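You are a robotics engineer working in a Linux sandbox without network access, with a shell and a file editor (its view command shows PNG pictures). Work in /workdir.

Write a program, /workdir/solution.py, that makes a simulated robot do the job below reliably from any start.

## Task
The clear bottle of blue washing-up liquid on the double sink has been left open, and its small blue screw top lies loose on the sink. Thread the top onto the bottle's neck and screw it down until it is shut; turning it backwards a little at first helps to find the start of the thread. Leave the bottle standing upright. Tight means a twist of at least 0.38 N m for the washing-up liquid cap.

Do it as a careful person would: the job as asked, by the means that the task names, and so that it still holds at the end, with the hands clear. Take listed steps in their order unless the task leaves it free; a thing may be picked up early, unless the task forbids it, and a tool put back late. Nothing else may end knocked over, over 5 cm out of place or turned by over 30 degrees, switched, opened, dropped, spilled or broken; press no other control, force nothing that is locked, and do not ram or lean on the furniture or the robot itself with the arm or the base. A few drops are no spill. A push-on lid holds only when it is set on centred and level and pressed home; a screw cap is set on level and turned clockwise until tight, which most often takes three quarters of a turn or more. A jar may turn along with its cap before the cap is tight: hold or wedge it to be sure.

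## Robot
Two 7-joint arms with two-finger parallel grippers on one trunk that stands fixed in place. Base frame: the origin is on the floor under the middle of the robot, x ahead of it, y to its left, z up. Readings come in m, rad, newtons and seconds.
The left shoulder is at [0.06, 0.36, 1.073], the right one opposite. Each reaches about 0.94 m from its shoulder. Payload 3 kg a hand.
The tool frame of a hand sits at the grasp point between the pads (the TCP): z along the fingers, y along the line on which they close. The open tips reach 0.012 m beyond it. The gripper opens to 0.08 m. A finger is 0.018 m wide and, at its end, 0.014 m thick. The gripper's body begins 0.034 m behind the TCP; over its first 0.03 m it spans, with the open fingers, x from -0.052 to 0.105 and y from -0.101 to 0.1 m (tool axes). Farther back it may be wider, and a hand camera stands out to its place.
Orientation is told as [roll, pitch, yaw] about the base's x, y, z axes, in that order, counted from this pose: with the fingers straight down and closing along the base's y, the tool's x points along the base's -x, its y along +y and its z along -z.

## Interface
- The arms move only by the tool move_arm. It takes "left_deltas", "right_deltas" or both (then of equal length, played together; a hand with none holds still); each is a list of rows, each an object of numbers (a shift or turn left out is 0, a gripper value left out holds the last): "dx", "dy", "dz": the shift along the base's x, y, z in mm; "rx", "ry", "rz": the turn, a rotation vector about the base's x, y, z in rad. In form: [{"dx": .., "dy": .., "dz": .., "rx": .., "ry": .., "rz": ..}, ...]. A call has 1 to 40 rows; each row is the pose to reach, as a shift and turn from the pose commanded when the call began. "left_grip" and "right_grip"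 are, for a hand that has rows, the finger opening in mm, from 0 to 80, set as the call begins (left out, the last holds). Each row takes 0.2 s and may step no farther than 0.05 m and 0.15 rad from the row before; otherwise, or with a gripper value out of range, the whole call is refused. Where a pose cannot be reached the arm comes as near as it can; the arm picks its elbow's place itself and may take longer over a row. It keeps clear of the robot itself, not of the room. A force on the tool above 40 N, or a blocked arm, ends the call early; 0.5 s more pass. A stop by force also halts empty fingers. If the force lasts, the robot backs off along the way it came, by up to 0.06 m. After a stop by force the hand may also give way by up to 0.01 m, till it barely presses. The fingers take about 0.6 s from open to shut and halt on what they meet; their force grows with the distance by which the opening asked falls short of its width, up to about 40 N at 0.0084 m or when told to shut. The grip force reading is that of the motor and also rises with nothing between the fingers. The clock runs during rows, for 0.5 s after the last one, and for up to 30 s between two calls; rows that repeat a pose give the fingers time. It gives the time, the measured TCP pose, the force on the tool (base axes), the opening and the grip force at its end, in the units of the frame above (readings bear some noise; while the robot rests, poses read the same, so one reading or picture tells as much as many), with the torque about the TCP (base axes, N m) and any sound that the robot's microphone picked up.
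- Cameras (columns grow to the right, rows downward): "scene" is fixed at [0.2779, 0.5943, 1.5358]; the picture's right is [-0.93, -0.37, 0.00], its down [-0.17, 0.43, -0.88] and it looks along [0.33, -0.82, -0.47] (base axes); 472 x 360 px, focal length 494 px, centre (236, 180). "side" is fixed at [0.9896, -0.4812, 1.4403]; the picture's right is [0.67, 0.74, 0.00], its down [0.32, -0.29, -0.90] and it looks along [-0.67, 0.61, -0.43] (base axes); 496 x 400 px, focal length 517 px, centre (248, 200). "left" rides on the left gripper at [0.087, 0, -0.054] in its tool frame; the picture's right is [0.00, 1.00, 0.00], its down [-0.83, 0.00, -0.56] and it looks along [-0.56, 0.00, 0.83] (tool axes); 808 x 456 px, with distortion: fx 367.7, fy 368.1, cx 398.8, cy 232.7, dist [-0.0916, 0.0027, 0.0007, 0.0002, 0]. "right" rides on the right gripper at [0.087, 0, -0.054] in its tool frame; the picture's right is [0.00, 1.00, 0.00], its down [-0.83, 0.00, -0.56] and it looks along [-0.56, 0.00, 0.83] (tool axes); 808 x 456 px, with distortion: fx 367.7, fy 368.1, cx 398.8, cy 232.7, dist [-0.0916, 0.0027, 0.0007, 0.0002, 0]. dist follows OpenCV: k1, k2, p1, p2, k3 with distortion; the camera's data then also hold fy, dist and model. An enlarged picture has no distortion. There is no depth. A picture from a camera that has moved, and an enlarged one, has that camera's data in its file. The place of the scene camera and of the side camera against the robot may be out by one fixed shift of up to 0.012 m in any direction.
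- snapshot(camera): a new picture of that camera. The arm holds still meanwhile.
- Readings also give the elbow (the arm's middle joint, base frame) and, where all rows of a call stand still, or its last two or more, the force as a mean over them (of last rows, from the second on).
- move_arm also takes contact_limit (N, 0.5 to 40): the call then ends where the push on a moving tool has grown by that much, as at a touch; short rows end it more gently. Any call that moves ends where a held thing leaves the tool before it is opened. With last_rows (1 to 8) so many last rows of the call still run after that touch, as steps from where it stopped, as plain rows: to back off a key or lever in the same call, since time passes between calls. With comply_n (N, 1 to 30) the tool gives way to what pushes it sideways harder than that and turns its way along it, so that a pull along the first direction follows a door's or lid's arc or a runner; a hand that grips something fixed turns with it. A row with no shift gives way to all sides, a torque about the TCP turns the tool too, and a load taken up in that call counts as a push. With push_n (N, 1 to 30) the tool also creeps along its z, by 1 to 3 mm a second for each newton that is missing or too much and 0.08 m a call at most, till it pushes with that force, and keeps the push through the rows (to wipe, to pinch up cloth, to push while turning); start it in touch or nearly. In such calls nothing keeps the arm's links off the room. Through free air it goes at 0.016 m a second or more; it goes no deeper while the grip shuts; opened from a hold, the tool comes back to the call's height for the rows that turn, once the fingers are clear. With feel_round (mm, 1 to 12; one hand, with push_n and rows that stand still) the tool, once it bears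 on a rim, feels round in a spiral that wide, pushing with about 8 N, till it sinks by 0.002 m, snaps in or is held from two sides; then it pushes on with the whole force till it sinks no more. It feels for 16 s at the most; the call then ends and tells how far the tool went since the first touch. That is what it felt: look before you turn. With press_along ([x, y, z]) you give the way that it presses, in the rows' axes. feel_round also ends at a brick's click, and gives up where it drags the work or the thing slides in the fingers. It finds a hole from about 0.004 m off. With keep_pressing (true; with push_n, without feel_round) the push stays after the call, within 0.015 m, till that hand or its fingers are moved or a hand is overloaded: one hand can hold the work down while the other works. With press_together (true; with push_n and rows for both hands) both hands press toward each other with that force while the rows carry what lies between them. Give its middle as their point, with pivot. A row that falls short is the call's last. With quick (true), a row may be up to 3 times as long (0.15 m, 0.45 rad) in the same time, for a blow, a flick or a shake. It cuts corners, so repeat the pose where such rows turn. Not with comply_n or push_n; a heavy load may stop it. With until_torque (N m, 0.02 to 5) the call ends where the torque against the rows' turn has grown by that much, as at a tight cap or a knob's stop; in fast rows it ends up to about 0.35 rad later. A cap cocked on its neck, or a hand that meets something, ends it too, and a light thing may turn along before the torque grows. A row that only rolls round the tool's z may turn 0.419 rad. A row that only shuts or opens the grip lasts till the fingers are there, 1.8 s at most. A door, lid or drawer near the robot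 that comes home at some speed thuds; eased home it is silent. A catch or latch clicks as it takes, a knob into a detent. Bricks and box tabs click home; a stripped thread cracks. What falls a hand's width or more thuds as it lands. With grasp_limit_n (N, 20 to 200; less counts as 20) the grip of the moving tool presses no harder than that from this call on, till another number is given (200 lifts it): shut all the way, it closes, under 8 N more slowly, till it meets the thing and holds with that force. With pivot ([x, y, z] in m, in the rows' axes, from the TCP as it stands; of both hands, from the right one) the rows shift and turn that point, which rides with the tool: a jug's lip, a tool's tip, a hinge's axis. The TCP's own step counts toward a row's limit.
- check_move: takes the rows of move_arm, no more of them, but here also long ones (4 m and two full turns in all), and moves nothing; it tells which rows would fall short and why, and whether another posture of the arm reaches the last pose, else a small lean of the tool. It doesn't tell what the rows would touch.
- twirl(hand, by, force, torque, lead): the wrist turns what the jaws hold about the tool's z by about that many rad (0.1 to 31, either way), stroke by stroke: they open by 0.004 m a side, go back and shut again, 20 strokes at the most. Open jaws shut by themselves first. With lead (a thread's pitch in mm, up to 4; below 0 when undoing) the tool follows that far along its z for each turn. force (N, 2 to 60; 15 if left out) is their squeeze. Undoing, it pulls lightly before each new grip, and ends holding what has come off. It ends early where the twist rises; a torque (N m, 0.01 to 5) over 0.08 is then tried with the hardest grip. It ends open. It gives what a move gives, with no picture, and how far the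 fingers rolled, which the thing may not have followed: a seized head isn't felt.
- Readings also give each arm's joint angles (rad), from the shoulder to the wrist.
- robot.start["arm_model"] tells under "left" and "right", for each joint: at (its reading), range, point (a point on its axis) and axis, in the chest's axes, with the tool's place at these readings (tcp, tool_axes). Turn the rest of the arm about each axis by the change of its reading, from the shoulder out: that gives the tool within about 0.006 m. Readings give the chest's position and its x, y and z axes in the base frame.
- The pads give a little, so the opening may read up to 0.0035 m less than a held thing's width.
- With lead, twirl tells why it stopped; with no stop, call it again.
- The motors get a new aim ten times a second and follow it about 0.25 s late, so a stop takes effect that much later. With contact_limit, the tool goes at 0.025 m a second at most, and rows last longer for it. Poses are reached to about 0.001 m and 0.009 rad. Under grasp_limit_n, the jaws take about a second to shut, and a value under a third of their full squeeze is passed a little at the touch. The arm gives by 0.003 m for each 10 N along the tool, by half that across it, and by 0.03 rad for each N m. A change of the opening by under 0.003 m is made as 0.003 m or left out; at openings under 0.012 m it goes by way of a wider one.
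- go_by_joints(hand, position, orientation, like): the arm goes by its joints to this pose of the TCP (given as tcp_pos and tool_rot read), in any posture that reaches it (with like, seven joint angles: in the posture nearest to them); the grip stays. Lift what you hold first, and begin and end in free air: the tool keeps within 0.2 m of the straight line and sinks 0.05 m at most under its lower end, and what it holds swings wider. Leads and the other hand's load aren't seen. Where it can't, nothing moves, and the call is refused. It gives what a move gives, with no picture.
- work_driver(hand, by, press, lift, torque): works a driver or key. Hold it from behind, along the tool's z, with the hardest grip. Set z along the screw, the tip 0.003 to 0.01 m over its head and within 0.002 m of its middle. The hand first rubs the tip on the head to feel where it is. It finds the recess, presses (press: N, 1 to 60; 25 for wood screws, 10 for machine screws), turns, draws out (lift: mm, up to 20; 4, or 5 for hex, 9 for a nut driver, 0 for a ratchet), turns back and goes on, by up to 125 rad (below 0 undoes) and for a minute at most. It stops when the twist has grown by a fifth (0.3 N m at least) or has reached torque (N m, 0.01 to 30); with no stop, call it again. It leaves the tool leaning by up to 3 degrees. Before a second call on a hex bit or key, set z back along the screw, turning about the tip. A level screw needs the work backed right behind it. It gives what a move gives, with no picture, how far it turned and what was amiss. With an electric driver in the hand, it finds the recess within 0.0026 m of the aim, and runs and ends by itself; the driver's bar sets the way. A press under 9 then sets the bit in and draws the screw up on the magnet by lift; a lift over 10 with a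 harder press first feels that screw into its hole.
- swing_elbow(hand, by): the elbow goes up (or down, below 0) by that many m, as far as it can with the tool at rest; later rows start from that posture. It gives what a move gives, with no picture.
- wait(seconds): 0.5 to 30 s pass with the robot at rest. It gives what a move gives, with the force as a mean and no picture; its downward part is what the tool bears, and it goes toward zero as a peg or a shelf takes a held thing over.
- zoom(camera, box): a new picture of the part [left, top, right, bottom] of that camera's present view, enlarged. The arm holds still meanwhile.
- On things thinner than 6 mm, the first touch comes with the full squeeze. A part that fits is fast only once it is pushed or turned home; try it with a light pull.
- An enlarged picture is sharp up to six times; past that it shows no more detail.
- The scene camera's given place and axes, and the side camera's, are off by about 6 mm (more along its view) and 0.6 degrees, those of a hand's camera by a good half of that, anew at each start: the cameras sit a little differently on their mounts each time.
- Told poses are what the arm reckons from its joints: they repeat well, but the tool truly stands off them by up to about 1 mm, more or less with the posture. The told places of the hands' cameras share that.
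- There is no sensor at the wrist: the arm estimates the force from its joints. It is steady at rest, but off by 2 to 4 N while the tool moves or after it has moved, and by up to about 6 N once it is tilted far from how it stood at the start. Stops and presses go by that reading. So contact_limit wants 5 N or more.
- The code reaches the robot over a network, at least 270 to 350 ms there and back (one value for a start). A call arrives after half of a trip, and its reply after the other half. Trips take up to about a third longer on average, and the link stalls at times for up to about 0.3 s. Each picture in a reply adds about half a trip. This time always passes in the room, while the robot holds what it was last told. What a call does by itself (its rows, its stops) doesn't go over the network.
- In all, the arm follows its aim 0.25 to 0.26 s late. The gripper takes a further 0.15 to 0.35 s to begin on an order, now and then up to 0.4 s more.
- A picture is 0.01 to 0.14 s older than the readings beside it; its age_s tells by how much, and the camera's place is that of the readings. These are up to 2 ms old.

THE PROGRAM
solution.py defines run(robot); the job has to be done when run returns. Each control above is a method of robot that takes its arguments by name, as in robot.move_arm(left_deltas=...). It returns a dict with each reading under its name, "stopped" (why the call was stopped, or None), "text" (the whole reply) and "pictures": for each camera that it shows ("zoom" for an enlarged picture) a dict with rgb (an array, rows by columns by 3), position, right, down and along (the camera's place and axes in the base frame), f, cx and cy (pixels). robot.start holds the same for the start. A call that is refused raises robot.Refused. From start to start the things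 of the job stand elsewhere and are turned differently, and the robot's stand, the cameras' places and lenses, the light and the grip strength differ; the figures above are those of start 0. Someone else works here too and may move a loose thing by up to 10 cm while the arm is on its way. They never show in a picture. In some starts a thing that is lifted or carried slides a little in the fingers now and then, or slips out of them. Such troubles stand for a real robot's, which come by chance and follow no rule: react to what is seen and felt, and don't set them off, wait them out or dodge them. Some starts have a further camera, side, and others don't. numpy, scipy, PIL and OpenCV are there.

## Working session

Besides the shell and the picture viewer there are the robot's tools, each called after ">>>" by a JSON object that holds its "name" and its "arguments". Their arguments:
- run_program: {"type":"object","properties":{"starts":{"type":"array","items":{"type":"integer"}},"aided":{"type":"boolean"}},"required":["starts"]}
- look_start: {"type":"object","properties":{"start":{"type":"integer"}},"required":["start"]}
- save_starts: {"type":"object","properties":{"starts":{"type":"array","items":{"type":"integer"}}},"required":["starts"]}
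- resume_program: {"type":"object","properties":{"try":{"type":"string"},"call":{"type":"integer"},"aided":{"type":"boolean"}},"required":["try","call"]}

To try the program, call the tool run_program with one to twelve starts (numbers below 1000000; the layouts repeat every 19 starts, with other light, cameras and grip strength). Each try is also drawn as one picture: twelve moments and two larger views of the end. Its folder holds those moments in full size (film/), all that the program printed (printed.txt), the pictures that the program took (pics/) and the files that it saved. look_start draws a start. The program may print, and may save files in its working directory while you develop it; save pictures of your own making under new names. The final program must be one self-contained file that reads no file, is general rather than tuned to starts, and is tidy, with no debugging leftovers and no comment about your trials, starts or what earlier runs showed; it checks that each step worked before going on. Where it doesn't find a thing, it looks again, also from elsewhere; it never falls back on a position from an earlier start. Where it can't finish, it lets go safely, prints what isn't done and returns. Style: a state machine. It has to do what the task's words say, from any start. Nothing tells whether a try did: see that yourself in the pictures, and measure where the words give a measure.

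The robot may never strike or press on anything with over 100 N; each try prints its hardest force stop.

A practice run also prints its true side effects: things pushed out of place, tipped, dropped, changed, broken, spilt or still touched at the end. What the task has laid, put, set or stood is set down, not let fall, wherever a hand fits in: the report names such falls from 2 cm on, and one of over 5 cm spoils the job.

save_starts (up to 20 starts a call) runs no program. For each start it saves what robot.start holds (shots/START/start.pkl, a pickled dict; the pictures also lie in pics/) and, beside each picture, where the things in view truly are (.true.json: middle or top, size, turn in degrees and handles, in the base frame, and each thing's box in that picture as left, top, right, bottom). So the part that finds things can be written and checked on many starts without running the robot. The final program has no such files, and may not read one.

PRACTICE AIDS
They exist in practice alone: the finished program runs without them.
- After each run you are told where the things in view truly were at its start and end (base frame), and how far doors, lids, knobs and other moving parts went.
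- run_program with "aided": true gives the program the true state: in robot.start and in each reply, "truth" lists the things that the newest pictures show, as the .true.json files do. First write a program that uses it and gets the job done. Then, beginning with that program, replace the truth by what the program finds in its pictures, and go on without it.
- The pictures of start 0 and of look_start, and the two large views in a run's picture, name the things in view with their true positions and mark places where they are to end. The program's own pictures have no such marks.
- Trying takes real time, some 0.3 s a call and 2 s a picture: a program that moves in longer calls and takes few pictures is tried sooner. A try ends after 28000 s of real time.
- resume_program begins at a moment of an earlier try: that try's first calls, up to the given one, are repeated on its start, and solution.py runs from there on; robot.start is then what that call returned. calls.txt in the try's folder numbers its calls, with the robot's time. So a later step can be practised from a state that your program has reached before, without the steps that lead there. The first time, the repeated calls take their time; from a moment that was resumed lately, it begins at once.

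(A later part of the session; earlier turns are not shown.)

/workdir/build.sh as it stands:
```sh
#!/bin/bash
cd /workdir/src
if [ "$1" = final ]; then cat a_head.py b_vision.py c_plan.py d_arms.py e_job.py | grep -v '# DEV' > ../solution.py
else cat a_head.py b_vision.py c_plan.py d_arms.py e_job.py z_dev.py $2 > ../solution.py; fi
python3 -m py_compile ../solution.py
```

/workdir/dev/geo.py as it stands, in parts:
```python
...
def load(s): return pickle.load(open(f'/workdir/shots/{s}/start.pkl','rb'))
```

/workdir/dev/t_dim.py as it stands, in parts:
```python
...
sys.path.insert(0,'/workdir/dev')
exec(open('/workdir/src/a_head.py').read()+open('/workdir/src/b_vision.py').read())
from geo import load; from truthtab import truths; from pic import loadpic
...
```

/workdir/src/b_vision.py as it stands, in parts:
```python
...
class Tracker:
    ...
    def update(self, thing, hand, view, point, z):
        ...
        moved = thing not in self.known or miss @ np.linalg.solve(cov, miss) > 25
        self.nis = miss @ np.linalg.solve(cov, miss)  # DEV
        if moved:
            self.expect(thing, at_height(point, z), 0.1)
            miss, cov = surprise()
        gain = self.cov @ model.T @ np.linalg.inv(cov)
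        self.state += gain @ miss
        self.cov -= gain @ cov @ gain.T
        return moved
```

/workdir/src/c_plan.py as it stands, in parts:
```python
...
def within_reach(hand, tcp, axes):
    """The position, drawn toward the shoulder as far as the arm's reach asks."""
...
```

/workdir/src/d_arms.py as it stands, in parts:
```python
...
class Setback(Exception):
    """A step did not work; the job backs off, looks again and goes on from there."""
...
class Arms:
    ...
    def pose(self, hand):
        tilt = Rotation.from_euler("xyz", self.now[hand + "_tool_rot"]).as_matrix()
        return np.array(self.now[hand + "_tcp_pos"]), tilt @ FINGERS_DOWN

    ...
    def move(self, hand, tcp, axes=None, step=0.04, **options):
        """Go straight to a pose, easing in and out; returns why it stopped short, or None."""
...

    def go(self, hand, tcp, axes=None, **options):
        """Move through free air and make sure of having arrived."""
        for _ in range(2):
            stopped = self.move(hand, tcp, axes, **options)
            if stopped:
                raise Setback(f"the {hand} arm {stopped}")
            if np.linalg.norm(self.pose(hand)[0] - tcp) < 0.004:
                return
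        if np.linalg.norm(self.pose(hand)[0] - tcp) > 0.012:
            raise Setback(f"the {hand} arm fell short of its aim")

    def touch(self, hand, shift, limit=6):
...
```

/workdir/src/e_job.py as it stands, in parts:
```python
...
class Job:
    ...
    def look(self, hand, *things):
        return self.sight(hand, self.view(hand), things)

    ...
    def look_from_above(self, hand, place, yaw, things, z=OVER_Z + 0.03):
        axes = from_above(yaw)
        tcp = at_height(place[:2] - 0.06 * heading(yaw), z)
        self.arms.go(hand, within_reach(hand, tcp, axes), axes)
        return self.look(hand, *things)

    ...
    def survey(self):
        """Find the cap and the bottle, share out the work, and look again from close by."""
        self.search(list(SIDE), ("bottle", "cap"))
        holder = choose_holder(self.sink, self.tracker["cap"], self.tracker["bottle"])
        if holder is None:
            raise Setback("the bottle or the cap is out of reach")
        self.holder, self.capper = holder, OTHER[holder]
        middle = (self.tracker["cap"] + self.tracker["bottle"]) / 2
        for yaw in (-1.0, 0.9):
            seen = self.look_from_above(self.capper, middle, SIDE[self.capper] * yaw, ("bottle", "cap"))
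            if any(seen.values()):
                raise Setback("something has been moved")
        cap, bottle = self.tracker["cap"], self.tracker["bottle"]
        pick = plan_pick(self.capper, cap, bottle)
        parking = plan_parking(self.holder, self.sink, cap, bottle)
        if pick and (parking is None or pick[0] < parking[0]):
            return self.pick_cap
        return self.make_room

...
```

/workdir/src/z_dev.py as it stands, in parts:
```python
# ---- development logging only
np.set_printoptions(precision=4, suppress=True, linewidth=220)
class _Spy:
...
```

>>> {"name": "run_program", "arguments": {"starts": [15,0,1,4,14,12], "aided": true}}

```text
start 15: the program ran to its end; ended at 59 s after 33 calls; force stops 0; side effects: washup liquid/cap is still touched; picture: runs/009_start15/film.png
truly, at the start (base frame, m): washing-up liquid middle [0.748, 0.02, 0.987], turned 180.0 degrees
truly, at the end (base frame, m): washing-up liquid middle [0.748, 0.02, 0.987], turned 180.0 degrees; washing-up liquid cap middle [0.544, -0.178, 1.141], turned -88.0 degrees; near sink tap knob middle [1.004, 0.19, 1.13], turned to 0.0 degrees (shut 0.0, open 90.0); near sink tap spout middle [1.014, 0.235, 1.288], turned to -48.0 degrees (shut -70.0, open 70.0)
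truly, parts that move: near sink tap knob turns from 0 (shut) to 90 (open) degrees: 0 at the start, 0 to 0 on the way, 0 at the end; far sink tap knob turns from 0 (shut) to 90 (open) degrees: 0 at the start, 0 to 0 on the way, 0 at the end; near sink tap spout turns from -70 (shut) to 70 (open) degrees: -48 at the start, -48 to -48 on the way, -48 at the end
d False [0.56 1.   0.  ] [-0.4 -0.1  2.3  1.3 -5.2 -1.3]
  #19 32.5 move r {'grip': 50.0} [0.6478,0.0218,0.9341] [0.002,0.0,0.005] w0.05 Fz-1.9 Tz-0.1,0.08 | b[0.748,0.02,0.987]y180t0 c[0.65,0.02,0.885]y180t0
  #20 snapshot right
     saw cap by right [0.6486 0.0219 0.8941] est [0.6479 0.0222 0.8953] err [-2.1  2.2] nis 0.2 moved False [ 0.57  1.   -0.  ] [-0.3 -0.   1.9  1.6 -5.7 -1.5]
  #21 34.9 move r {} [0.6479,0.022,0.8983] [0.002,0.0,-0.003] w0.05 Fz-0.8 Tz-0.1,-0.01 | b[0.748,0.02,0.987]y180t0 c[0.65,0.02,0.885]y180t0
  #22 36.8 move r {'contact_limit': 8} [0.6483,0.0226,0.8895] [0.002,0.002,-0.003] w0.05 Fz0.1 Tz-0.1,0.14 | b[0.748,0.02,0.987]y180t0 c[0.65,0.02,0.885]y180t0
  #23 38.8 move r {'grip': 0.0} [0.6482,0.0227,0.8898] [0.002,0.002,-0.003] w0.0286 Fz1.1 Tz-0.09,0.07 | b[0.748,0.02,0.987]y180t0 c[0.65,0.022,0.885]y-180t0
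  #24 40.6 move r {} [0.6478,0.0224,0.9293] [0.002,0.002,-0.003] w0.0284 Fz-1.8 Tz-0.09,0.01 | b[0.748,0.02,0.987]y180t0 c[0.65,0.022,0.924]y-180t0
  #25 43.3 move r {} [0.6479,0.0228,1.1445] [0.0,0.002,-0.003] w0.0284 Fz-1.5 Tz-0.1,-0.06 | b[0.748,0.02,0.987]y180t0 c[0.65,0.023,1.14]y-180t0
  #26 zoom right
     held [-0.0026  0.0018 -0.0041 -0.0205] share 0.90 true [-0.0021 -0.0008 -0.0055]
state: bring_bottle
  #27 48.5 move r {} [0.5444,-0.1796,1.146] [-0.003,-0.002,1.597] w0.0284 Fz-0.8 Tz-0.13,-0.04 | b[0.748,0.02,0.987]y180t0 c[0.544,-0.178,1.141]y-88t0
  #28 54.8 move l {'grip': 80.0} [0.7465,0.1953,1.134] [1.801,1.569,-2.913] w0.08 Fz-1.9 Tz-0.04,-0.01 | b[0.748,0.02,0.987]y180t0 c[0.544,-0.178,1.141]y-88t0
  #29 snapshot left
     saw bottle by left [0.7437 0.0198 1.0821] est [0.7458 0.0217 1.0812] err [-2.2  1.7] nis 2.2 moved False [0.39 0.26 0.97 0.  ] [ 0.3  2.7  1.2 -1.8  6.2 -1. ]
  #30 56.6 move l {'grip': 80.0} [0.7455,0.194,1.1328] [1.829,1.571,-2.883] w0.08 Fz-0.9 Tz-0.04,-0.01 | b[0.748,0.02,0.987]y180t0 c[0.544,-0.178,1.141]y-88t0
  #31 snapshot left
     saw bottle by left [0.7453 0.0202 1.081 ] est [0.7457 0.0216 1.0813] err [-2.3  1.6] nis 0.2 moved False [0.39 0.27 0.96 0.  ] [ 0.1  2.9  1.2 -1.7  6.4 -0.9]
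  #32 58.6 move l {'grip': 80.0} [0.7456,0.1951,1.1327] [1.724,1.571,-2.988] w0.08 Fz-1.2 Tz-0.05,-0.02 | b[0.748,0.02,0.987]y180t0 c[0.544,-0.178,1.141]y-88t0
  #33 snapshot left
     saw bottle by left [0.7456 0.021  1.0813] est [0.7457 0.0216 1.0813] err [-2.3  1.6] nis 0.1 moved False [0.39 0.26 1.   0.  ] [ 0.1  3.   1.2 -1.6  6.4 -0.9]
setback: the bottle does not stay put
state: back_off

start 0: the program ran to its end; ended at 365 s after 174 calls; force stops 0; side effects: none; picture: runs/009_start0/film.png
truly, at the start (base frame, m): washing-up liquid middle [0.603, 0.02, 0.987], turned 177.0 degrees
truly, at the end (base frame, m): washing-up liquid middle [0.603, 0.02, 0.987], turned 177.0 degrees; washing-up liquid cap middle [0.7, -0.03, 0.885], turned 180.0 degrees
truly, parts that move: near sink tap knob turns from 0 (shut) to 90 (open) degrees: 0 at the start, 0 to 0 on the way, 0 at the end; near sink tap spout turns from -70 (shut) to 70 (open) degrees: -48 at the start, -48 to -48 on the way, -48 at the end
7]y177t0 c[0.7,-0.03,0.885]y180t0
  #164 345.0 move r {} [0.4798,-0.3606,1.2633] [0.003,-0.004,0.646] w0.0799 Fz-1.2 Tz0.06,-0.09 | b[0.603,0.02,0.987]y177t0 c[0.7,-0.03,0.885]y180t0
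  #165 snapshot left
     saw cap by left [ 0.691  -0.017   0.9092] est [ 0.7012 -0.0319  0.8952] err [ 1.2 -1.9] nis 0.2 moved False [0.53 1.   0.01] [-1.6 -0.9  3.  -0.8  4.5 -2.3]
  #166 snapshot right
     saw cap by right [ 0.6758 -0.0651  0.9321] est [ 0.7012 -0.0319  0.8952] err [ 1.2 -1.9] nis 1.3 moved False [0.55 1.   0.04] [ 0.9 -0.7 -5.4 -7.1 -4.  -1.7]
  #167 349.8 move l {} [0.6868,0.1215,1.2443] [0.0,0.003,-0.897] w0.0799 Fz-1.5 Tz0.07,-0.07 | b[0.603,0.02,0.987]y177t0 c[0.7,-0.03,0.885]y180t0
  #168 snapshot left
     saw bottle by left [0.6033 0.0175 1.0771] est [0.6036 0.0192 1.0796] err [ 0.6 -0.8] nis 0.1 moved False [ 0.28  0.24  0.91 -0.  ] [-1.6 -0.9  3.  -0.8  4.5 -2.3]
     saw cap by left [ 0.6978 -0.0216  0.9137] est [ 0.7012 -0.0319  0.8952] err [ 1.2 -1.9] nis 0.6 moved False [0.48 1.   0.02] [-1.6 -0.9  3.  -0.8  4.5 -2.2]
  #169 353.9 move l {} [0.4803,0.3605,1.2626] [0.003,-0.007,-0.654] w0.0799 Fz-1.3 Tz-0.01,-0.04 | b[0.603,0.02,0.987]y177t0 c[0.7,-0.03,0.885]y180t0
  #170 355.0 move r {} [0.4799,-0.3603,1.2633] [0.004,-0.002,0.655] w0.0799 Fz-0.4 Tz-0.01,-0.04 | b[0.603,0.02,0.987]y177t0 c[0.7,-0.03,0.885]y180t0
  #171 359.2 move r {} [0.6205,-0.0564,1.1752] [0.0,0.004,1.0] w0.0799 Fz-1.4 Tz-0.01,0.04 | b[0.603,0.02,0.987]y177t0 c[0.7,-0.03,0.885]y180t0
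  #172 snapshot right
     saw bottle by right [0.6051 0.0248 1.0732] est [0.6036 0.0192 1.0796] err [ 0.6 -0.8] nis 1.1 moved False [ 0.34  0.16  0.91 -0.01] [ 0.9 -0.7 -5.4 -7.1 -4.  -1.7]
     saw cap by right [ 0.6985 -0.0341  0.9014] est [ 0.7012 -0.0319  0.8952] err [ 1.2 -1.9] nis 0.2 moved False [0.61 1.   0.01] [ 0.9 -0.7 -5.4 -7.1 -4.  -1.8]
  #173 363.7 move r {} [0.6148,0.0083,1.1748] [0.0,-0.004,-0.281] w0.0799 Fz-0.6 Tz0.03,-0.08 | b[0.603,0.02,0.987]y177t0 c[0.7,-0.03,0.885]y180t0 right hand out of reach, approached as far as the arm can: row 14 (row 14: joint 1 at its end (1 is at the shoulder); short by 0.008 m and 0.122 rad)
  #174 365.0 move r {} [0.6157,0.0078,1.1743] [0.001,-0.004,-0.326] w0.0799 Fz-1.1 Tz-0.03,-0.03 | b[0.603,0.02,0.987]y177t0 c[0.7,-0.03,0.885]y180t0 right hand out of reach, approached as far as the arm can: row 2 (row 2: joint 1 at its end (1 is at the shoulder); short by 0.006 m and 0.07 rad)
setback: the right arm fell short of its aim
state: give_up

start 1: the program ran to its end; ended at 427 s after 201 calls; force stops 0; side effects: none; picture: runs/009_start1/film.png
truly, at the start (base frame, m): washing-up liquid middle [0.541, -0.019, 0.988], turned 74.0 degrees; near sink tap spout middle [1.014, 0.185, 1.288], turned to -48.0 degrees (shut -70.0, open 70.0); near sink tap knob middle [1.004, 0.14, 1.13], turned to 0.0 degrees (shut 0.0, open 90.0); washing-up liquid cap middle [0.65, -0.03, 0.885], turned 180.0 degrees
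truly, at the end (base frame, m): washing-up liquid middle [0.541, -0.019, 0.988], turned 74.0 degrees; washing-up liquid cap middle [0.65, -0.03, 0.885], turned 180.0 degrees
truly, parts that move: near sink tap spout turns from -70 (shut) to 70 (open) degrees: -48 at the start, -48 to -48 on the way, -48 at the end; near sink tap knob turns from 0 (shut) to 90 (open) degrees: 0 at the start, 0 to 0 on the way, 0 at the end
12 | b[0.541,-0.019,0.988]y74t2 c[0.65,-0.03,0.885]y180t0
  #190 400.5 move r {} [0.4804,-0.3603,1.2638] [-0.002,0.001,0.651] w0.0801 Fz0.5 Tz-0.22,0.13 | b[0.541,-0.019,0.988]y74t2 c[0.65,-0.03,0.885]y180t0
  #191 404.4 move r {} [0.5664,-0.0733,1.1743] [0.005,0.002,0.991] w0.0801 Fz-0.2 Tz-0.03,0.2 | b[0.541,-0.019,0.988]y74t2 c[0.65,-0.03,0.885]y180t0
  #192 snapshot right
     saw bottle by right [ 0.5476 -0.0109  1.0722] est [ 0.5462 -0.0175  1.0807] err [5.2 1.5] nis 2.2 moved False [ 0.33  0.15  0.89 -0.01] [ 2.9 -1.9 -3.   3.6 -5.9 -1.5]
     saw cap by right [ 0.6529 -0.0277  0.8907] est [ 0.652  -0.0291  0.8954] err [2.  0.9] nis 0.5 moved False [ 0.62  1.   -0.  ] [ 2.9 -1.9 -3.   3.5 -6.  -1.7]
  #193 410.5 move r {} [0.5614,0.0233,1.1754] [-0.004,-0.004,-0.894] w0.0801 Fz1.6 Tz-0.13,0.11 | b[0.541,-0.019,0.988]y74t2 c[0.65,-0.03,0.885]y180t0
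  #194 snapshot right
     saw bottle by right [ 0.5465 -0.0182  1.0799] est [ 0.5462 -0.0176  1.0807] err [5.2 1.4] nis 0.0 moved False [ 0.38  0.15  0.92 -0.  ] [ 2.9 -1.9 -3.   3.5 -6.  -1.7]
     saw cap by right [ 0.6503 -0.028   0.8976] est [ 0.652  -0.029   0.8954] err [2. 1.] nis 0.2 moved False [0.55 1.   0.  ] [ 2.9 -1.9 -3.   3.6 -5.9 -1.6]
state: make_room
  #195 415.9 move r {} [0.4808,-0.3599,1.2626] [0.003,-0.002,0.648] w0.0801 Fz0.5 Tz-0.04,0.11 | b[0.541,-0.019,0.988]y74t2 c[0.65,-0.03,0.885]y180t0
  #196 422.2 move l {'grip': 80.0} [0.5458,0.1556,1.1325] [-1.155,1.567,0.415] w0.0801 Fz-3.5 Tz-0.03,0.02 | b[0.541,-0.019,0.988]y74t2 c[0.65,-0.03,0.885]y180t0
  #197 snapshot left
     saw bottle by left [ 0.546  -0.0167  1.0814] est [ 0.5462 -0.0176  1.0807] err [5.2 1.4] nis 0.1 moved False [0.33 0.28 0.93 0.  ] [-1.9  0.5 -6.   4.  -3.5  0.5]
  #198 424.1 move l {'grip': 80.0} [0.546,0.1556,1.1326] [2.77,1.567,-1.942] w0.0801 Fz-3.7 Tz-0.06,0.02 | b[0.541,-0.019,0.988]y74t2 c[0.65,-0.03,0.885]y180t0
  #199 snapshot left
     saw bottle by left [ 0.5463 -0.0176  1.0808] est [ 0.5462 -0.0176  1.0807] err [5.2 1.4] nis 0.0 moved False [ 0.35  0.28  1.   -0.  ] [-1.9  0.5 -6.   4.  -3.5  0.5]
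  #200 426.0 move l {'grip': 80.0} [0.5468,0.1546,1.1338] [2.829,1.568,-1.883] w0.0801 Fz-3.8 Tz-0.04,0.02 | b[0.541,-0.019,0.988]y74t2 c[0.65,-0.03,0.885]y180t0
  #201 snapshot left
     saw bottle by left [ 0.5462 -0.018   1.0802] est [ 0.5462 -0.0176  1.0807] err [5.2 1.4] nis 0.0 moved False [ 0.35  0.27  1.   -0.  ] [-1.9  0.5 -6.   4.  -3.5  0.5]
setback: the bottle does not stay put
state: give_up

start 4: the program ran to its end; ended at 471 s after 223 calls; force stops 0; side effects: none; picture: runs/009_start4/film.png
truly, at the start (base frame, m): washing-up liquid middle [0.553, 0.036, 0.987], turned 95.0 degrees
truly, at the end (base frame, m): washing-up liquid middle [0.553, 0.036, 0.987], turned 95.0 degrees; washing-up liquid cap middle [0.65, 0.07, 0.885], turned -180.0 degrees
truly, parts that move: near sink tap spout turns from -70 (shut) to 70 (open) degrees: -48 at the start, -48 to -48 on the way, -48 at the end; near sink tap knob turns from 0 (shut) to 90 (open) degrees: 0 at the start, 0 to 0 on the way, 0 at the end
[0.48,0.36,1.2627] [0.002,0.004,-0.656] w0.0801 Fz0.0 Tz0.1,0.1 | b[0.553,0.036,0.987]y95t0 c[0.65,0.07,0.885]y-180t0
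  #212 445.8 move r {} [0.4799,-0.3607,1.2629] [0.002,0.0,0.649] w0.0801 Fz0.0 Tz0.1,-0.02 | b[0.553,0.036,0.987]y95t0 c[0.65,0.07,0.885]y-180t0
  #213 449.5 move l {} [0.569,0.1042,1.1752] [0.0,-0.002,-0.995] w0.0801 Fz-0.8 Tz0.02,0.09 | b[0.553,0.036,0.987]y95t0 c[0.65,0.07,0.885]y-180t0
  #214 snapshot left
     saw bottle by left [0.5527 0.0357 1.0803] est [0.5528 0.0356 1.0801] err [-0.2 -0.4] nis 0.0 moved False [ 0.37  0.22  0.97 -0.  ] [ 1.5  1.2  3.4 -2.1  9.  -1.5]
     saw cap by left [0.6499 0.0709 0.8951] est [0.6502 0.0702 0.8948] err [0.2 0.2] nis 0.2 moved False [0.55 1.   0.  ] [ 1.5  1.2  3.4 -2.1  9.  -1.4]
  #215 455.2 move l {} [0.5645,0.0051,1.1747] [-0.001,0.0,0.895] w0.0801 Fz0.6 Tz0.1,0.15 | b[0.553,0.036,0.987]y95t0 c[0.65,0.07,0.885]y-180t0
  #216 snapshot left
     saw bottle by left [0.554  0.0388 1.0759] est [0.5528 0.0356 1.0801] err [-0.2 -0.4] nis 0.7 moved False [ 0.37  0.16  0.95 -0.01] [ 1.5  1.2  3.3 -2.2  9.1 -1.4]
     saw cap by left [0.6506 0.0707 0.8935] est [0.6502 0.0702 0.8948] err [0.2 0.2] nis 0.0 moved False [ 0.59  1.   -0.  ] [ 1.5  1.2  3.3 -2.1  9.  -1.4]
state: make_room
  #217 460.5 move l {} [0.4796,0.3596,1.2632] [-0.002,0.004,-0.649] w0.0801 Fz0.4 Tz0.09,0.0 | b[0.553,0.036,0.987]y95t0 c[0.65,0.07,0.885]y-180t0
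  #218 466.7 move r {'grip': 80.0} [0.552,-0.1366,1.1333] [-2.723,1.567,1.992] w0.0801 Fz0.4 Tz0.04,-0.17 | b[0.553,0.036,0.987]y95t0 c[0.65,0.07,0.885]y-180t0
  #219 snapshot right
     saw bottle by right [0.5526 0.0314 1.0827] est [0.5528 0.0356 1.0801] err [-0.2 -0.4] nis 0.2 moved False [0.38 0.25 1.   0.  ] [-4.3 -2.6  2.1 -6.2  8.7  4.5]
  #220 468.5 move r {'grip': 80.0} [0.5528,-0.1382,1.1324] [0.539,1.568,-1.03] w0.0801 Fz0.8 Tz0.04,-0.2 | b[0.553,0.036,0.987]y95t0 c[0.65,0.07,0.885]y-180t0
  #221 snapshot right
     saw bottle by right [0.5527 0.0317 1.0823] est [0.5528 0.0356 1.0801] err [-0.2 -0.4] nis 0.2 moved False [0.38 0.26 1.   0.  ] [-4.3 -2.6  2.2 -6.3  8.8  4.5]
  #222 470.2 move r {'grip': 80.0} [0.5536,-0.1379,1.1335] [0.513,1.567,-1.056] w0.0801 Fz0.0 Tz0.04,-0.25 | b[0.553,0.036,0.987]y95t0 c[0.65,0.07,0.885]y-180t0
  #223 snapshot right
     saw bottle by right [0.5528 0.0314 1.0826] est [0.5528 0.0356 1.0801] err [-0.2 -0.4] nis 0.2 moved False [0.38 0.25 1.   0.  ] [-4.3 -2.6  2.2 -6.3  8.9  4.5]
setback: the bottle does not stay put
state: give_up

start 14: the program ran to its end; ended at 289 s after 152 calls; force stops 0; side effects: none; picture: runs/009_start14/film.png
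truly, at the start (base frame, m): washing-up liquid middle [0.716, 0.014, 0.987], turned 178.0 degrees
truly, at the end (base frame, m): washing-up liquid middle [0.716, 0.014, 0.987], turned 178.0 degrees; washing-up liquid cap middle [0.65, 0.02, 0.885], turned 180.0 degrees; near sink tap knob middle [1.004, 0.19, 1.13], turned to 0.0 degrees (shut 0.0, open 90.0)
truly, parts that move: near sink tap knob turns from 0 (shut) to 90 (open) degrees: 0 at the start, 0 to 0 on the way, 0 at the end; near sink tap spout turns from -70 (shut) to 70 (open) degrees: -48 at the start, -48 to -48 on the way, -48 at the end
02,0.736] w0.08 Fz-0.8 Tz0.04,0.07 | b[0.716,0.014,0.987]y178t0 c[0.65,0.02,0.885]y180t0
state: survey
  #143 272.0 move l {} [0.48,0.3603,1.2632] [-0.009,-0.002,-0.656] w0.08 Fz1.6 Tz-0.05,0.06 | b[0.716,0.014,0.987]y178t0 c[0.65,0.02,0.885]y180t0
  #144 275.9 move r {} [0.4794,-0.3603,1.2631] [0.001,-0.005,0.653] w0.08 Fz0.9 Tz-0.01,0.12 | b[0.716,0.014,0.987]y178t0 c[0.65,0.02,0.885]y180t0
  #145 snapshot left
     saw bottle by left [0.7123 0.0202 1.0827] est [0.717  0.0148 1.0797] err [1.  0.8] nis 0.2 moved False [0.28 0.25 1.   0.  ] [-0.8  0.1 -1.  -1.   1.7 -5.8]
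     saw cap by left [0.6421 0.0351 0.9108] est [0.651  0.0209 0.8957] err [1.  0.9] nis 0.2 moved False [0.55 1.   0.02] [-0.8  0.  -1.  -1.1  1.7 -5.8]
  #146 snapshot right
     saw bottle by right [ 0.7039 -0.0035  1.0902] est [0.717  0.0148 1.0797] err [1.  0.8] nis 0.3 moved False [0.28 0.26 0.99 0.01] [ 2.9  3.1 -4.4 -3.5  1.2 -2.4]
     saw cap by right [ 0.63   -0.0176  0.9327] est [0.651  0.0209 0.8957] err [1.  0.9] nis 1.5 moved False [0.57 0.95 0.04] [ 2.9  3.1 -4.4 -3.5  1.3 -2.4]
  #147 278.7 move l {} [0.4791,0.36,1.2633] [0.002,-0.005,-0.648] w0.08 Fz0.7 Tz-0.13,0.12 | b[0.716,0.014,0.987]y178t0 c[0.65,0.02,0.885]y180t0
  #148 279.8 move r {} [0.4803,-0.3598,1.2632] [0.002,0.004,0.653] w0.08 Fz-0.1 Tz0.0,0.13 | b[0.716,0.014,0.987]y178t0 c[0.65,0.02,0.885]y180t0
  #149 283.9 move r {} [0.6521,-0.0324,1.1751] [0.0,0.002,0.993] w0.08 Fz0.6 Tz-0.01,0.22 | b[0.716,0.014,0.987]y178t0 c[0.65,0.02,0.885]y180t0
  #150 snapshot right
     saw bottle by right [0.7242 0.022  1.0701] est [0.717  0.0149 1.0797] err [1.  0.9] nis 2.1 moved False [ 0.3   0.26  0.88 -0.01] [ 3.   3.1 -4.6 -3.5  1.  -2.5]
     saw cap by right [0.6486 0.0146 0.9128] est [0.651  0.0209 0.8957] err [1.  0.9] nis 1.1 moved False [0.6  1.   0.02] [ 3.   3.1 -4.5 -3.5  1.1 -2.5]
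  #151 286.9 move r {} [0.6495,-0.0218,1.175] [-0.002,-0.007,0.724] w0.08 Fz2.5 Tz0.0,0.2 | b[0.716,0.014,0.987]y178t0 c[0.65,0.02,0.885]y180t0 right hand out of reach, approached as far as the arm can: row 6 (row 6: joint 1 at its end (1 is at the shoulder); short by 0.007 m and 0.105 rad)
  #152 288.4 move r {} [0.6501,-0.0205,1.1759] [0.0,-0.005,0.669] w0.08 Fz0.0 Tz-0.08,0.1 | b[0.716,0.014,0.987]y178t0 c[0.65,0.02,0.885]y180t0 right hand out of reach, approached as far as the arm can: row 3 (row 3: joint 1 at its end (1 is at the shoulder); short by 0.005 m and 0.07 rad)
setback: the right arm fell short of its aim
state: give_up

start 12: the program ran to its end; ended at 65 s after 35 calls; force stops 0; side effects: washup liquid/cap is still touched; picture: runs/009_start12/film.png
truly, at the start (base frame, m): washing-up liquid middle [0.812, 0.017, 0.987], turned 87.0 degrees; washing-up liquid cap middle [0.65, 0.02, 0.885], turned 180.0 degrees; near sink tap spout middle [1.014, 0.235, 1.288], turned to -48.0 degrees (shut -70.0, open 70.0)
truly, at the end (base frame, m): washing-up liquid middle [0.812, 0.017, 0.987], turned 87.0 degrees; washing-up liquid cap middle [0.55, -0.182, 1.141], turned -89.0 degrees; near sink tap knob middle [1.004, 0.19, 1.13], turned to 0.0 degrees (shut 0.0, open 90.0); near sink tap spout middle [1.014, 0.235, 1.288], turned to -48.0 degrees (shut -70.0, open 70.0)
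truly, parts that move: near sink tap spout turns from -70 (shut) to 70 (open) degrees: -48 at the start, -48 to -48 on the way, -48 at the end; near sink tap knob turns from 0 (shut) to 90 (open) degrees: 0 at the start, 0 to 0 on the way, 0 at the end
s 0.6 moved False [0.56 0.95 0.  ] [ 1.1 -0.3  4.1  1.1 -0.3 -0.9]
  #21 38.2 move r {'grip': 50.0} [0.6504,0.0195,0.934] [0.003,0.0,-0.004] w0.05 Fz-0.2 Tz-0.01,0.08 | b[0.812,0.017,0.987]y87t0 c[0.65,0.02,0.885]y180t0
  #22 snapshot right
     saw cap by right [0.65   0.02   0.8962] est [0.6505 0.0197 0.8954] err [ 0.5 -0.3] nis 0.1 moved False [0.51 1.   0.  ] [ 1.  -0.4  4.3  1.   0.1 -0.6]
  #23 40.5 move r {} [0.6507,0.0193,0.8979] [-0.004,0.004,0.004] w0.05 Fz-1.4 Tz0.0,0.15 | b[0.812,0.017,0.987]y87t0 c[0.65,0.02,0.885]y180t0
  #24 42.4 move r {'contact_limit': 8} [0.6504,0.0195,0.8893] [-0.005,0.005,0.005] w0.05 Fz-0.5 Tz0.0,0.23 | b[0.812,0.017,0.987]y87t0 c[0.65,0.02,0.885]y180t0
  #25 44.4 move r {'grip': 0.0} [0.6504,0.0195,0.8895] [-0.005,0.005,0.005] w0.0286 Fz-0.5 Tz0.0,0.23 | b[0.812,0.017,0.987]y87t0 c[0.65,0.02,0.885]y180t0
  #26 46.1 move r {} [0.6504,0.0197,0.9296] [-0.005,0.005,0.005] w0.0286 Fz-3.0 Tz0.0,-0.29 | b[0.812,0.017,0.987]y87t0 c[0.65,0.02,0.925]y180t0
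  #27 48.8 move r {} [0.6506,0.0198,1.1445] [-0.004,0.002,0.005] w0.0286 Fz-1.8 Tz-0.06,-0.3 | b[0.812,0.017,0.987]y87t0 c[0.65,0.02,1.14]y180t0
  #28 zoom right
     held [-0.0011  0.0007 -0.0065  0.0139] share 0.66 true [ 0.0006  0.0002 -0.0055]
state: bring_bottle
  #29 54.1 move r {} [0.5493,-0.1823,1.1454] [-0.002,0.002,1.599] w0.0286 Fz-0.9 Tz-0.09,-0.13 | b[0.812,0.017,0.987]y87t0 c[0.549,-0.182,1.141]y-89t0
  #30 60.5 move l {'grip': 80.0} [0.8135,0.1899,1.133] [0.756,1.566,2.325] w0.08 Fz0.1 Tz0.34,0.02 | b[0.812,0.017,0.987]y87t0 c[0.55,-0.182,1.141]y-89t0
  #31 snapshot left
     saw bottle by left [0.8121 0.0165 1.0797] est [0.8129 0.0165 1.0809] err [ 0.9 -0.5] nis 0.6 moved False [ 0.36  0.21  0.99 -0.  ] [-0.   0.1  1.2 -1.3  1.7 -2.8]
  #32 62.4 move l {'grip': 80.0} [0.8128,0.189,1.1329] [-1.499,1.567,0.079] w0.08 Fz0.2 Tz0.18,0.0 | b[0.812,0.017,0.987]y87t0 c[0.55,-0.182,1.141]y-89t0
  #33 snapshot left
     saw bottle by left [0.8124 0.0159 1.0801] est [0.8127 0.0166 1.0808] err [ 0.7 -0.4] nis 0.1 moved False [ 0.37  0.22  1.   -0.  ] [-0.2 -0.1  1.2 -1.4  1.8 -2.8]
  #34 64.1 move l {'grip': 80.0} [0.813,0.1891,1.1331] [0.638,1.564,2.208] w0.08 Fz0.9 Tz0.25,-0.02 | b[0.812,0.017,0.987]y87t0 c[0.55,-0.182,1.141]y-89t0
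  #35 snapshot left
     saw bottle by left [0.8123 0.016  1.0802] est [0.8127 0.0166 1.0808] err [ 0.7 -0.4] nis 0.1 moved False [ 0.36  0.22  0.96 -0.  ] [-0.2 -0.1  1.2 -1.4  1.9 -2.8]
setback: the bottle does not stay put
state: back_off
```

```bash
cd /workdir; python3 - <<'E'
import re
p='src/b_vision.py'; s=open(p).read()
s=s.replace("        return moved\n","        return bool(moved)\n"); open(p,'w').write(s)
p='src/e_job.py'; s=open(p).read()
s=s.replace("""        self.arms.go(hand, within_reach(hand, tcp, axes), axes)
        return self.look(hand, *things)""","""        self.arms.go(hand, within_reach(hand, tcp, axes), axes, slack=0.1)
        return self.look(hand, *things)""")
s=s.replace("for yaw in (-1.0, 0.9):","for yaw in (-1.2, 0.1):")
open(p,'w').write(s)
p='src/d_arms.py'; s=open(p).read()
s=s.replace('''    def go(self, hand, tcp, axes=None, **options):
        """Move through free air and make sure of having arrived."""
        for _ in range(2):
            stopped = self.move(hand, tcp, axes, **options)
            if stopped:
                raise Setback(f"the {hand} arm {stopped}")
            if np.linalg.norm(self.pose(hand)[0] - tcp) < 0.004:
                return
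        if np.linalg.norm(self.pose(hand)[0] - tcp) > 0.012:
            raise Setback(f"the {hand} arm fell short of its aim")
''','''    def go(self, hand, tcp, axes=None, slack=0.004, **options):
        """Move through free air and make sure of having arrived."""
        for _ in range(3):
            stopped = self.move(hand, tcp, axes, **options)
            if stopped:
                raise Setback(f"the {hand} arm {stopped}")
            if np.linalg.norm(self.pose(hand)[0] - tcp) < slack:
                return
        raise Setback(f"the {hand} arm fell short of its aim")
''')
open(p,'w').write(s)
p='src/z_dev.py'; s=open(p).read()
s=s.replace("np.set_printoptions(","""import builtins as _b
_LOG = open('log.txt', 'w')
def print(*a, **k):
    _b.print(*a, file=_LOG, flush=True)
    if a and isinstance(a[0], str) and not a[0].startswith((' ', 'state')): _b.print(*a)
np.set_printoptions(""",1)
open(p,'w').write(s)
E
./build.sh; python3 -c "
import pickle;d=pickle.load(open('shots/0/start.pkl','rb'))
for j in d['arm_model']['right']['joints'] if 'joints' in d['arm_model']['right'] else d['arm_model']['right']: print(j)"
```

```text
at
range
point
axis
slides
tcp
tool_axes
```

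>>> {"name": "run_program", "arguments": {"starts": [15,0,1,4,14,12], "aided": true}}

```text
start 15: the program ran to its end; ended at 164 s after 81 calls; force stops 0; side effects: none; picture: runs/010_start15/film.png
truly, at the start (base frame, m): washing-up liquid middle [0.748, 0.02, 0.987], turned 180.0 degrees
truly, at the end (base frame, m): washing-up liquid middle [0.745, 0.018, 0.987], turned 180.0 degrees
truly, parts that move: near sink tap knob turns from 0 (shut) to 90 (open) degrees: 0 at the start, 0 to 0 on the way, 0 at the end; far sink tap knob turns from 0 (shut) to 90 (open) degrees: 0 at the start, 0 to 0 on the way, 0 at the end; near sink tap spout turns from -70 (shut) to 70 (open) degrees: -48 at the start, -48 to -48 on the way, -48 at the end
twist 0.62 N m after 0.74 turns
cap at [0.6434 0.0219 1.1038] [0.6453 0.02   1.081 ]
cap at [0.7429 0.0175 1.1041] [0.7458 0.021  1.081 ]
done: the cap is tight and the bottle stands upright

start 0: the program ran to its end; ended at 96 s after 52 calls; force stops 0; side effects: washup liquid is still touched; washup liquid/cap is still touched; picture: runs/010_start0/film.png
truly, at the start (base frame, m): washing-up liquid middle [0.603, 0.02, 0.987], turned 177.0 degrees
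truly, at the end (base frame, m): washing-up liquid middle [0.598, 0.085, 0.988], turned 177.0 degrees; washing-up liquid cap middle [0.598, 0.083, 1.148], turned -88.0 degrees
truly, parts that move: near sink tap knob turns from 0 (shut) to 90 (open) degrees: 0 at the start, 0 to 0 on the way, 0 at the end; near sink tap spout turns from -70 (shut) to 70 (open) degrees: -48 at the start, -48 to -48 on the way, -48 at the end
setback: the neck is not in sight

start 1: the program ran to its end; ended at 180 s after 88 calls; force stops 0; side effects: none; picture: runs/010_start1/film.png
truly, at the start (base frame, m): washing-up liquid middle [0.541, -0.019, 0.988], turned 74.0 degrees; near sink tap spout middle [1.014, 0.185, 1.288], turned to -48.0 degrees (shut -70.0, open 70.0); near sink tap knob middle [1.004, 0.14, 1.13], turned to 0.0 degrees (shut 0.0, open 90.0); washing-up liquid cap middle [0.65, -0.03, 0.885], turned 180.0 degrees
truly, at the end (base frame, m): washing-up liquid middle [0.545, -0.019, 0.987], turned 75.0 degrees; washing-up liquid cap middle [0.545, -0.019, 1.094], turned 20.0 degrees
truly, parts that move: near sink tap spout turns from -70 (shut) to 70 (open) degrees: -48 at the start, -48 to -48 on the way, -48 at the end; near sink tap knob turns from 0 (shut) to 90 (open) degrees: 0 at the start, 0 to 0 on the way, 0 at the end
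twist 0.57 N m after 0.77 turns
cap at [0.5621 0.1043 1.102 ] [0.5602 0.1007 1.081 ]
cap at [ 0.5475 -0.017   1.1043] [ 0.5461 -0.0184  1.081 ]
done: the cap is tight and the bottle stands upright

start 4: the program ran to its end; ended at 82 s after 46 calls; force stops 0; side effects: washup liquid is still touched; washup liquid/cap is still touched; picture: runs/010_start4/film.png
truly, at the start (base frame, m): washing-up liquid middle [0.553, 0.036, 0.987], turned 95.0 degrees
truly, at the end (base frame, m): washing-up liquid middle [0.546, -0.063, 0.987], turned 95.0 degrees; washing-up liquid cap middle [0.545, -0.065, 1.147], turned -146.0 degrees; aluminium colander middle [0.792, -0.23, 0.723], turned 138.0 degrees
truly, parts that move: near sink tap spout turns from -70 (shut) to 70 (open) degrees: -48 at the start, -48 to -48 on the way, -48 at the end; near sink tap knob turns from 0 (shut) to 90 (open) degrees: 0 at the start, 0 to 0 on the way, 0 at the end
setback: the neck is not in sight

start 14: the program ran to its end; ended at 120 s after 61 calls; force stops 0; side effects: washup liquid is still touched; washup liquid/cap is still touched; picture: runs/010_start14/film.png
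truly, at the start (base frame, m): washing-up liquid middle [0.716, 0.014, 0.987], turned 178.0 degrees
truly, at the end (base frame, m): washing-up liquid middle [0.648, 0.016, 0.988], turned 178.0 degrees; washing-up liquid cap middle [0.648, 0.014, 1.148], turned -88.0 degrees; near sink tap knob middle [1.004, 0.19, 1.13], turned to 0.0 degrees (shut 0.0, open 90.0); food scrap middle [0.829, 0.184, 0.637], turned 35.0 degrees; food scrap middle [0.869, 0.152, 0.637], turned 30.0 degrees; aluminium colander middle [0.792, -0.28, 0.723], turned 138.0 degrees; food scrap middle [0.86, 0.187, 0.637], turned -46.0 degrees; near sink tap spout middle [1.014, 0.235, 1.288], turned to -48.0 degrees (shut -70.0, open 70.0)
truly, parts that move: near sink tap knob turns from 0 (shut) to 90 (open) degrees: 0 at the start, 0 to 0 on the way, 0 at the end; near sink tap spout turns from -70 (shut) to 70 (open) degrees: -48 at the start, -48 to -48 on the way, -48 at the end
setback: the neck is not in sight

start 12: the program ran to its end; ended at 81 s after 44 calls; force stops 0; side effects: washup liquid is still touched; washup liquid/cap is still touched; picture: runs/010_start12/film.png
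truly, at the start (base frame, m): washing-up liquid middle [0.812, 0.017, 0.987], turned 87.0 degrees; washing-up liquid cap middle [0.65, 0.02, 0.885], turned 180.0 degrees; near sink tap spout middle [1.014, 0.235, 1.288], turned to -48.0 degrees (shut -70.0, open 70.0)
truly, at the end (base frame, m): washing-up liquid middle [0.65, 0.018, 0.987], turned 85.0 degrees; washing-up liquid cap middle [0.651, 0.017, 1.142], turned -88.0 degrees; near sink tap knob middle [1.004, 0.19, 1.13], turned to 0.0 degrees (shut 0.0, open 90.0); food scrap middle [0.829, 0.184, 0.637], turned 35.0 degrees; food scrap middle [0.869, 0.152, 0.637], turned 30.0 degrees; aluminium colander middle [0.792, -0.28, 0.723], turned 138.0 degrees; near sink tap spout middle [1.014, 0.235, 1.288], turned to -48.0 degrees (shut -70.0, open 70.0); food scrap middle [0.86, 0.187, 0.637], turned -46.0 degrees
truly, parts that move: near sink tap spout turns from -70 (shut) to 70 (open) degrees: -48 at the start, -48 to -48 on the way, -48 at the end; near sink tap knob turns from 0 (shut) to 90 (open) degrees: 0 at the start, 0 to 0 on the way, 0 at the end
setback: the neck is not in sight
```

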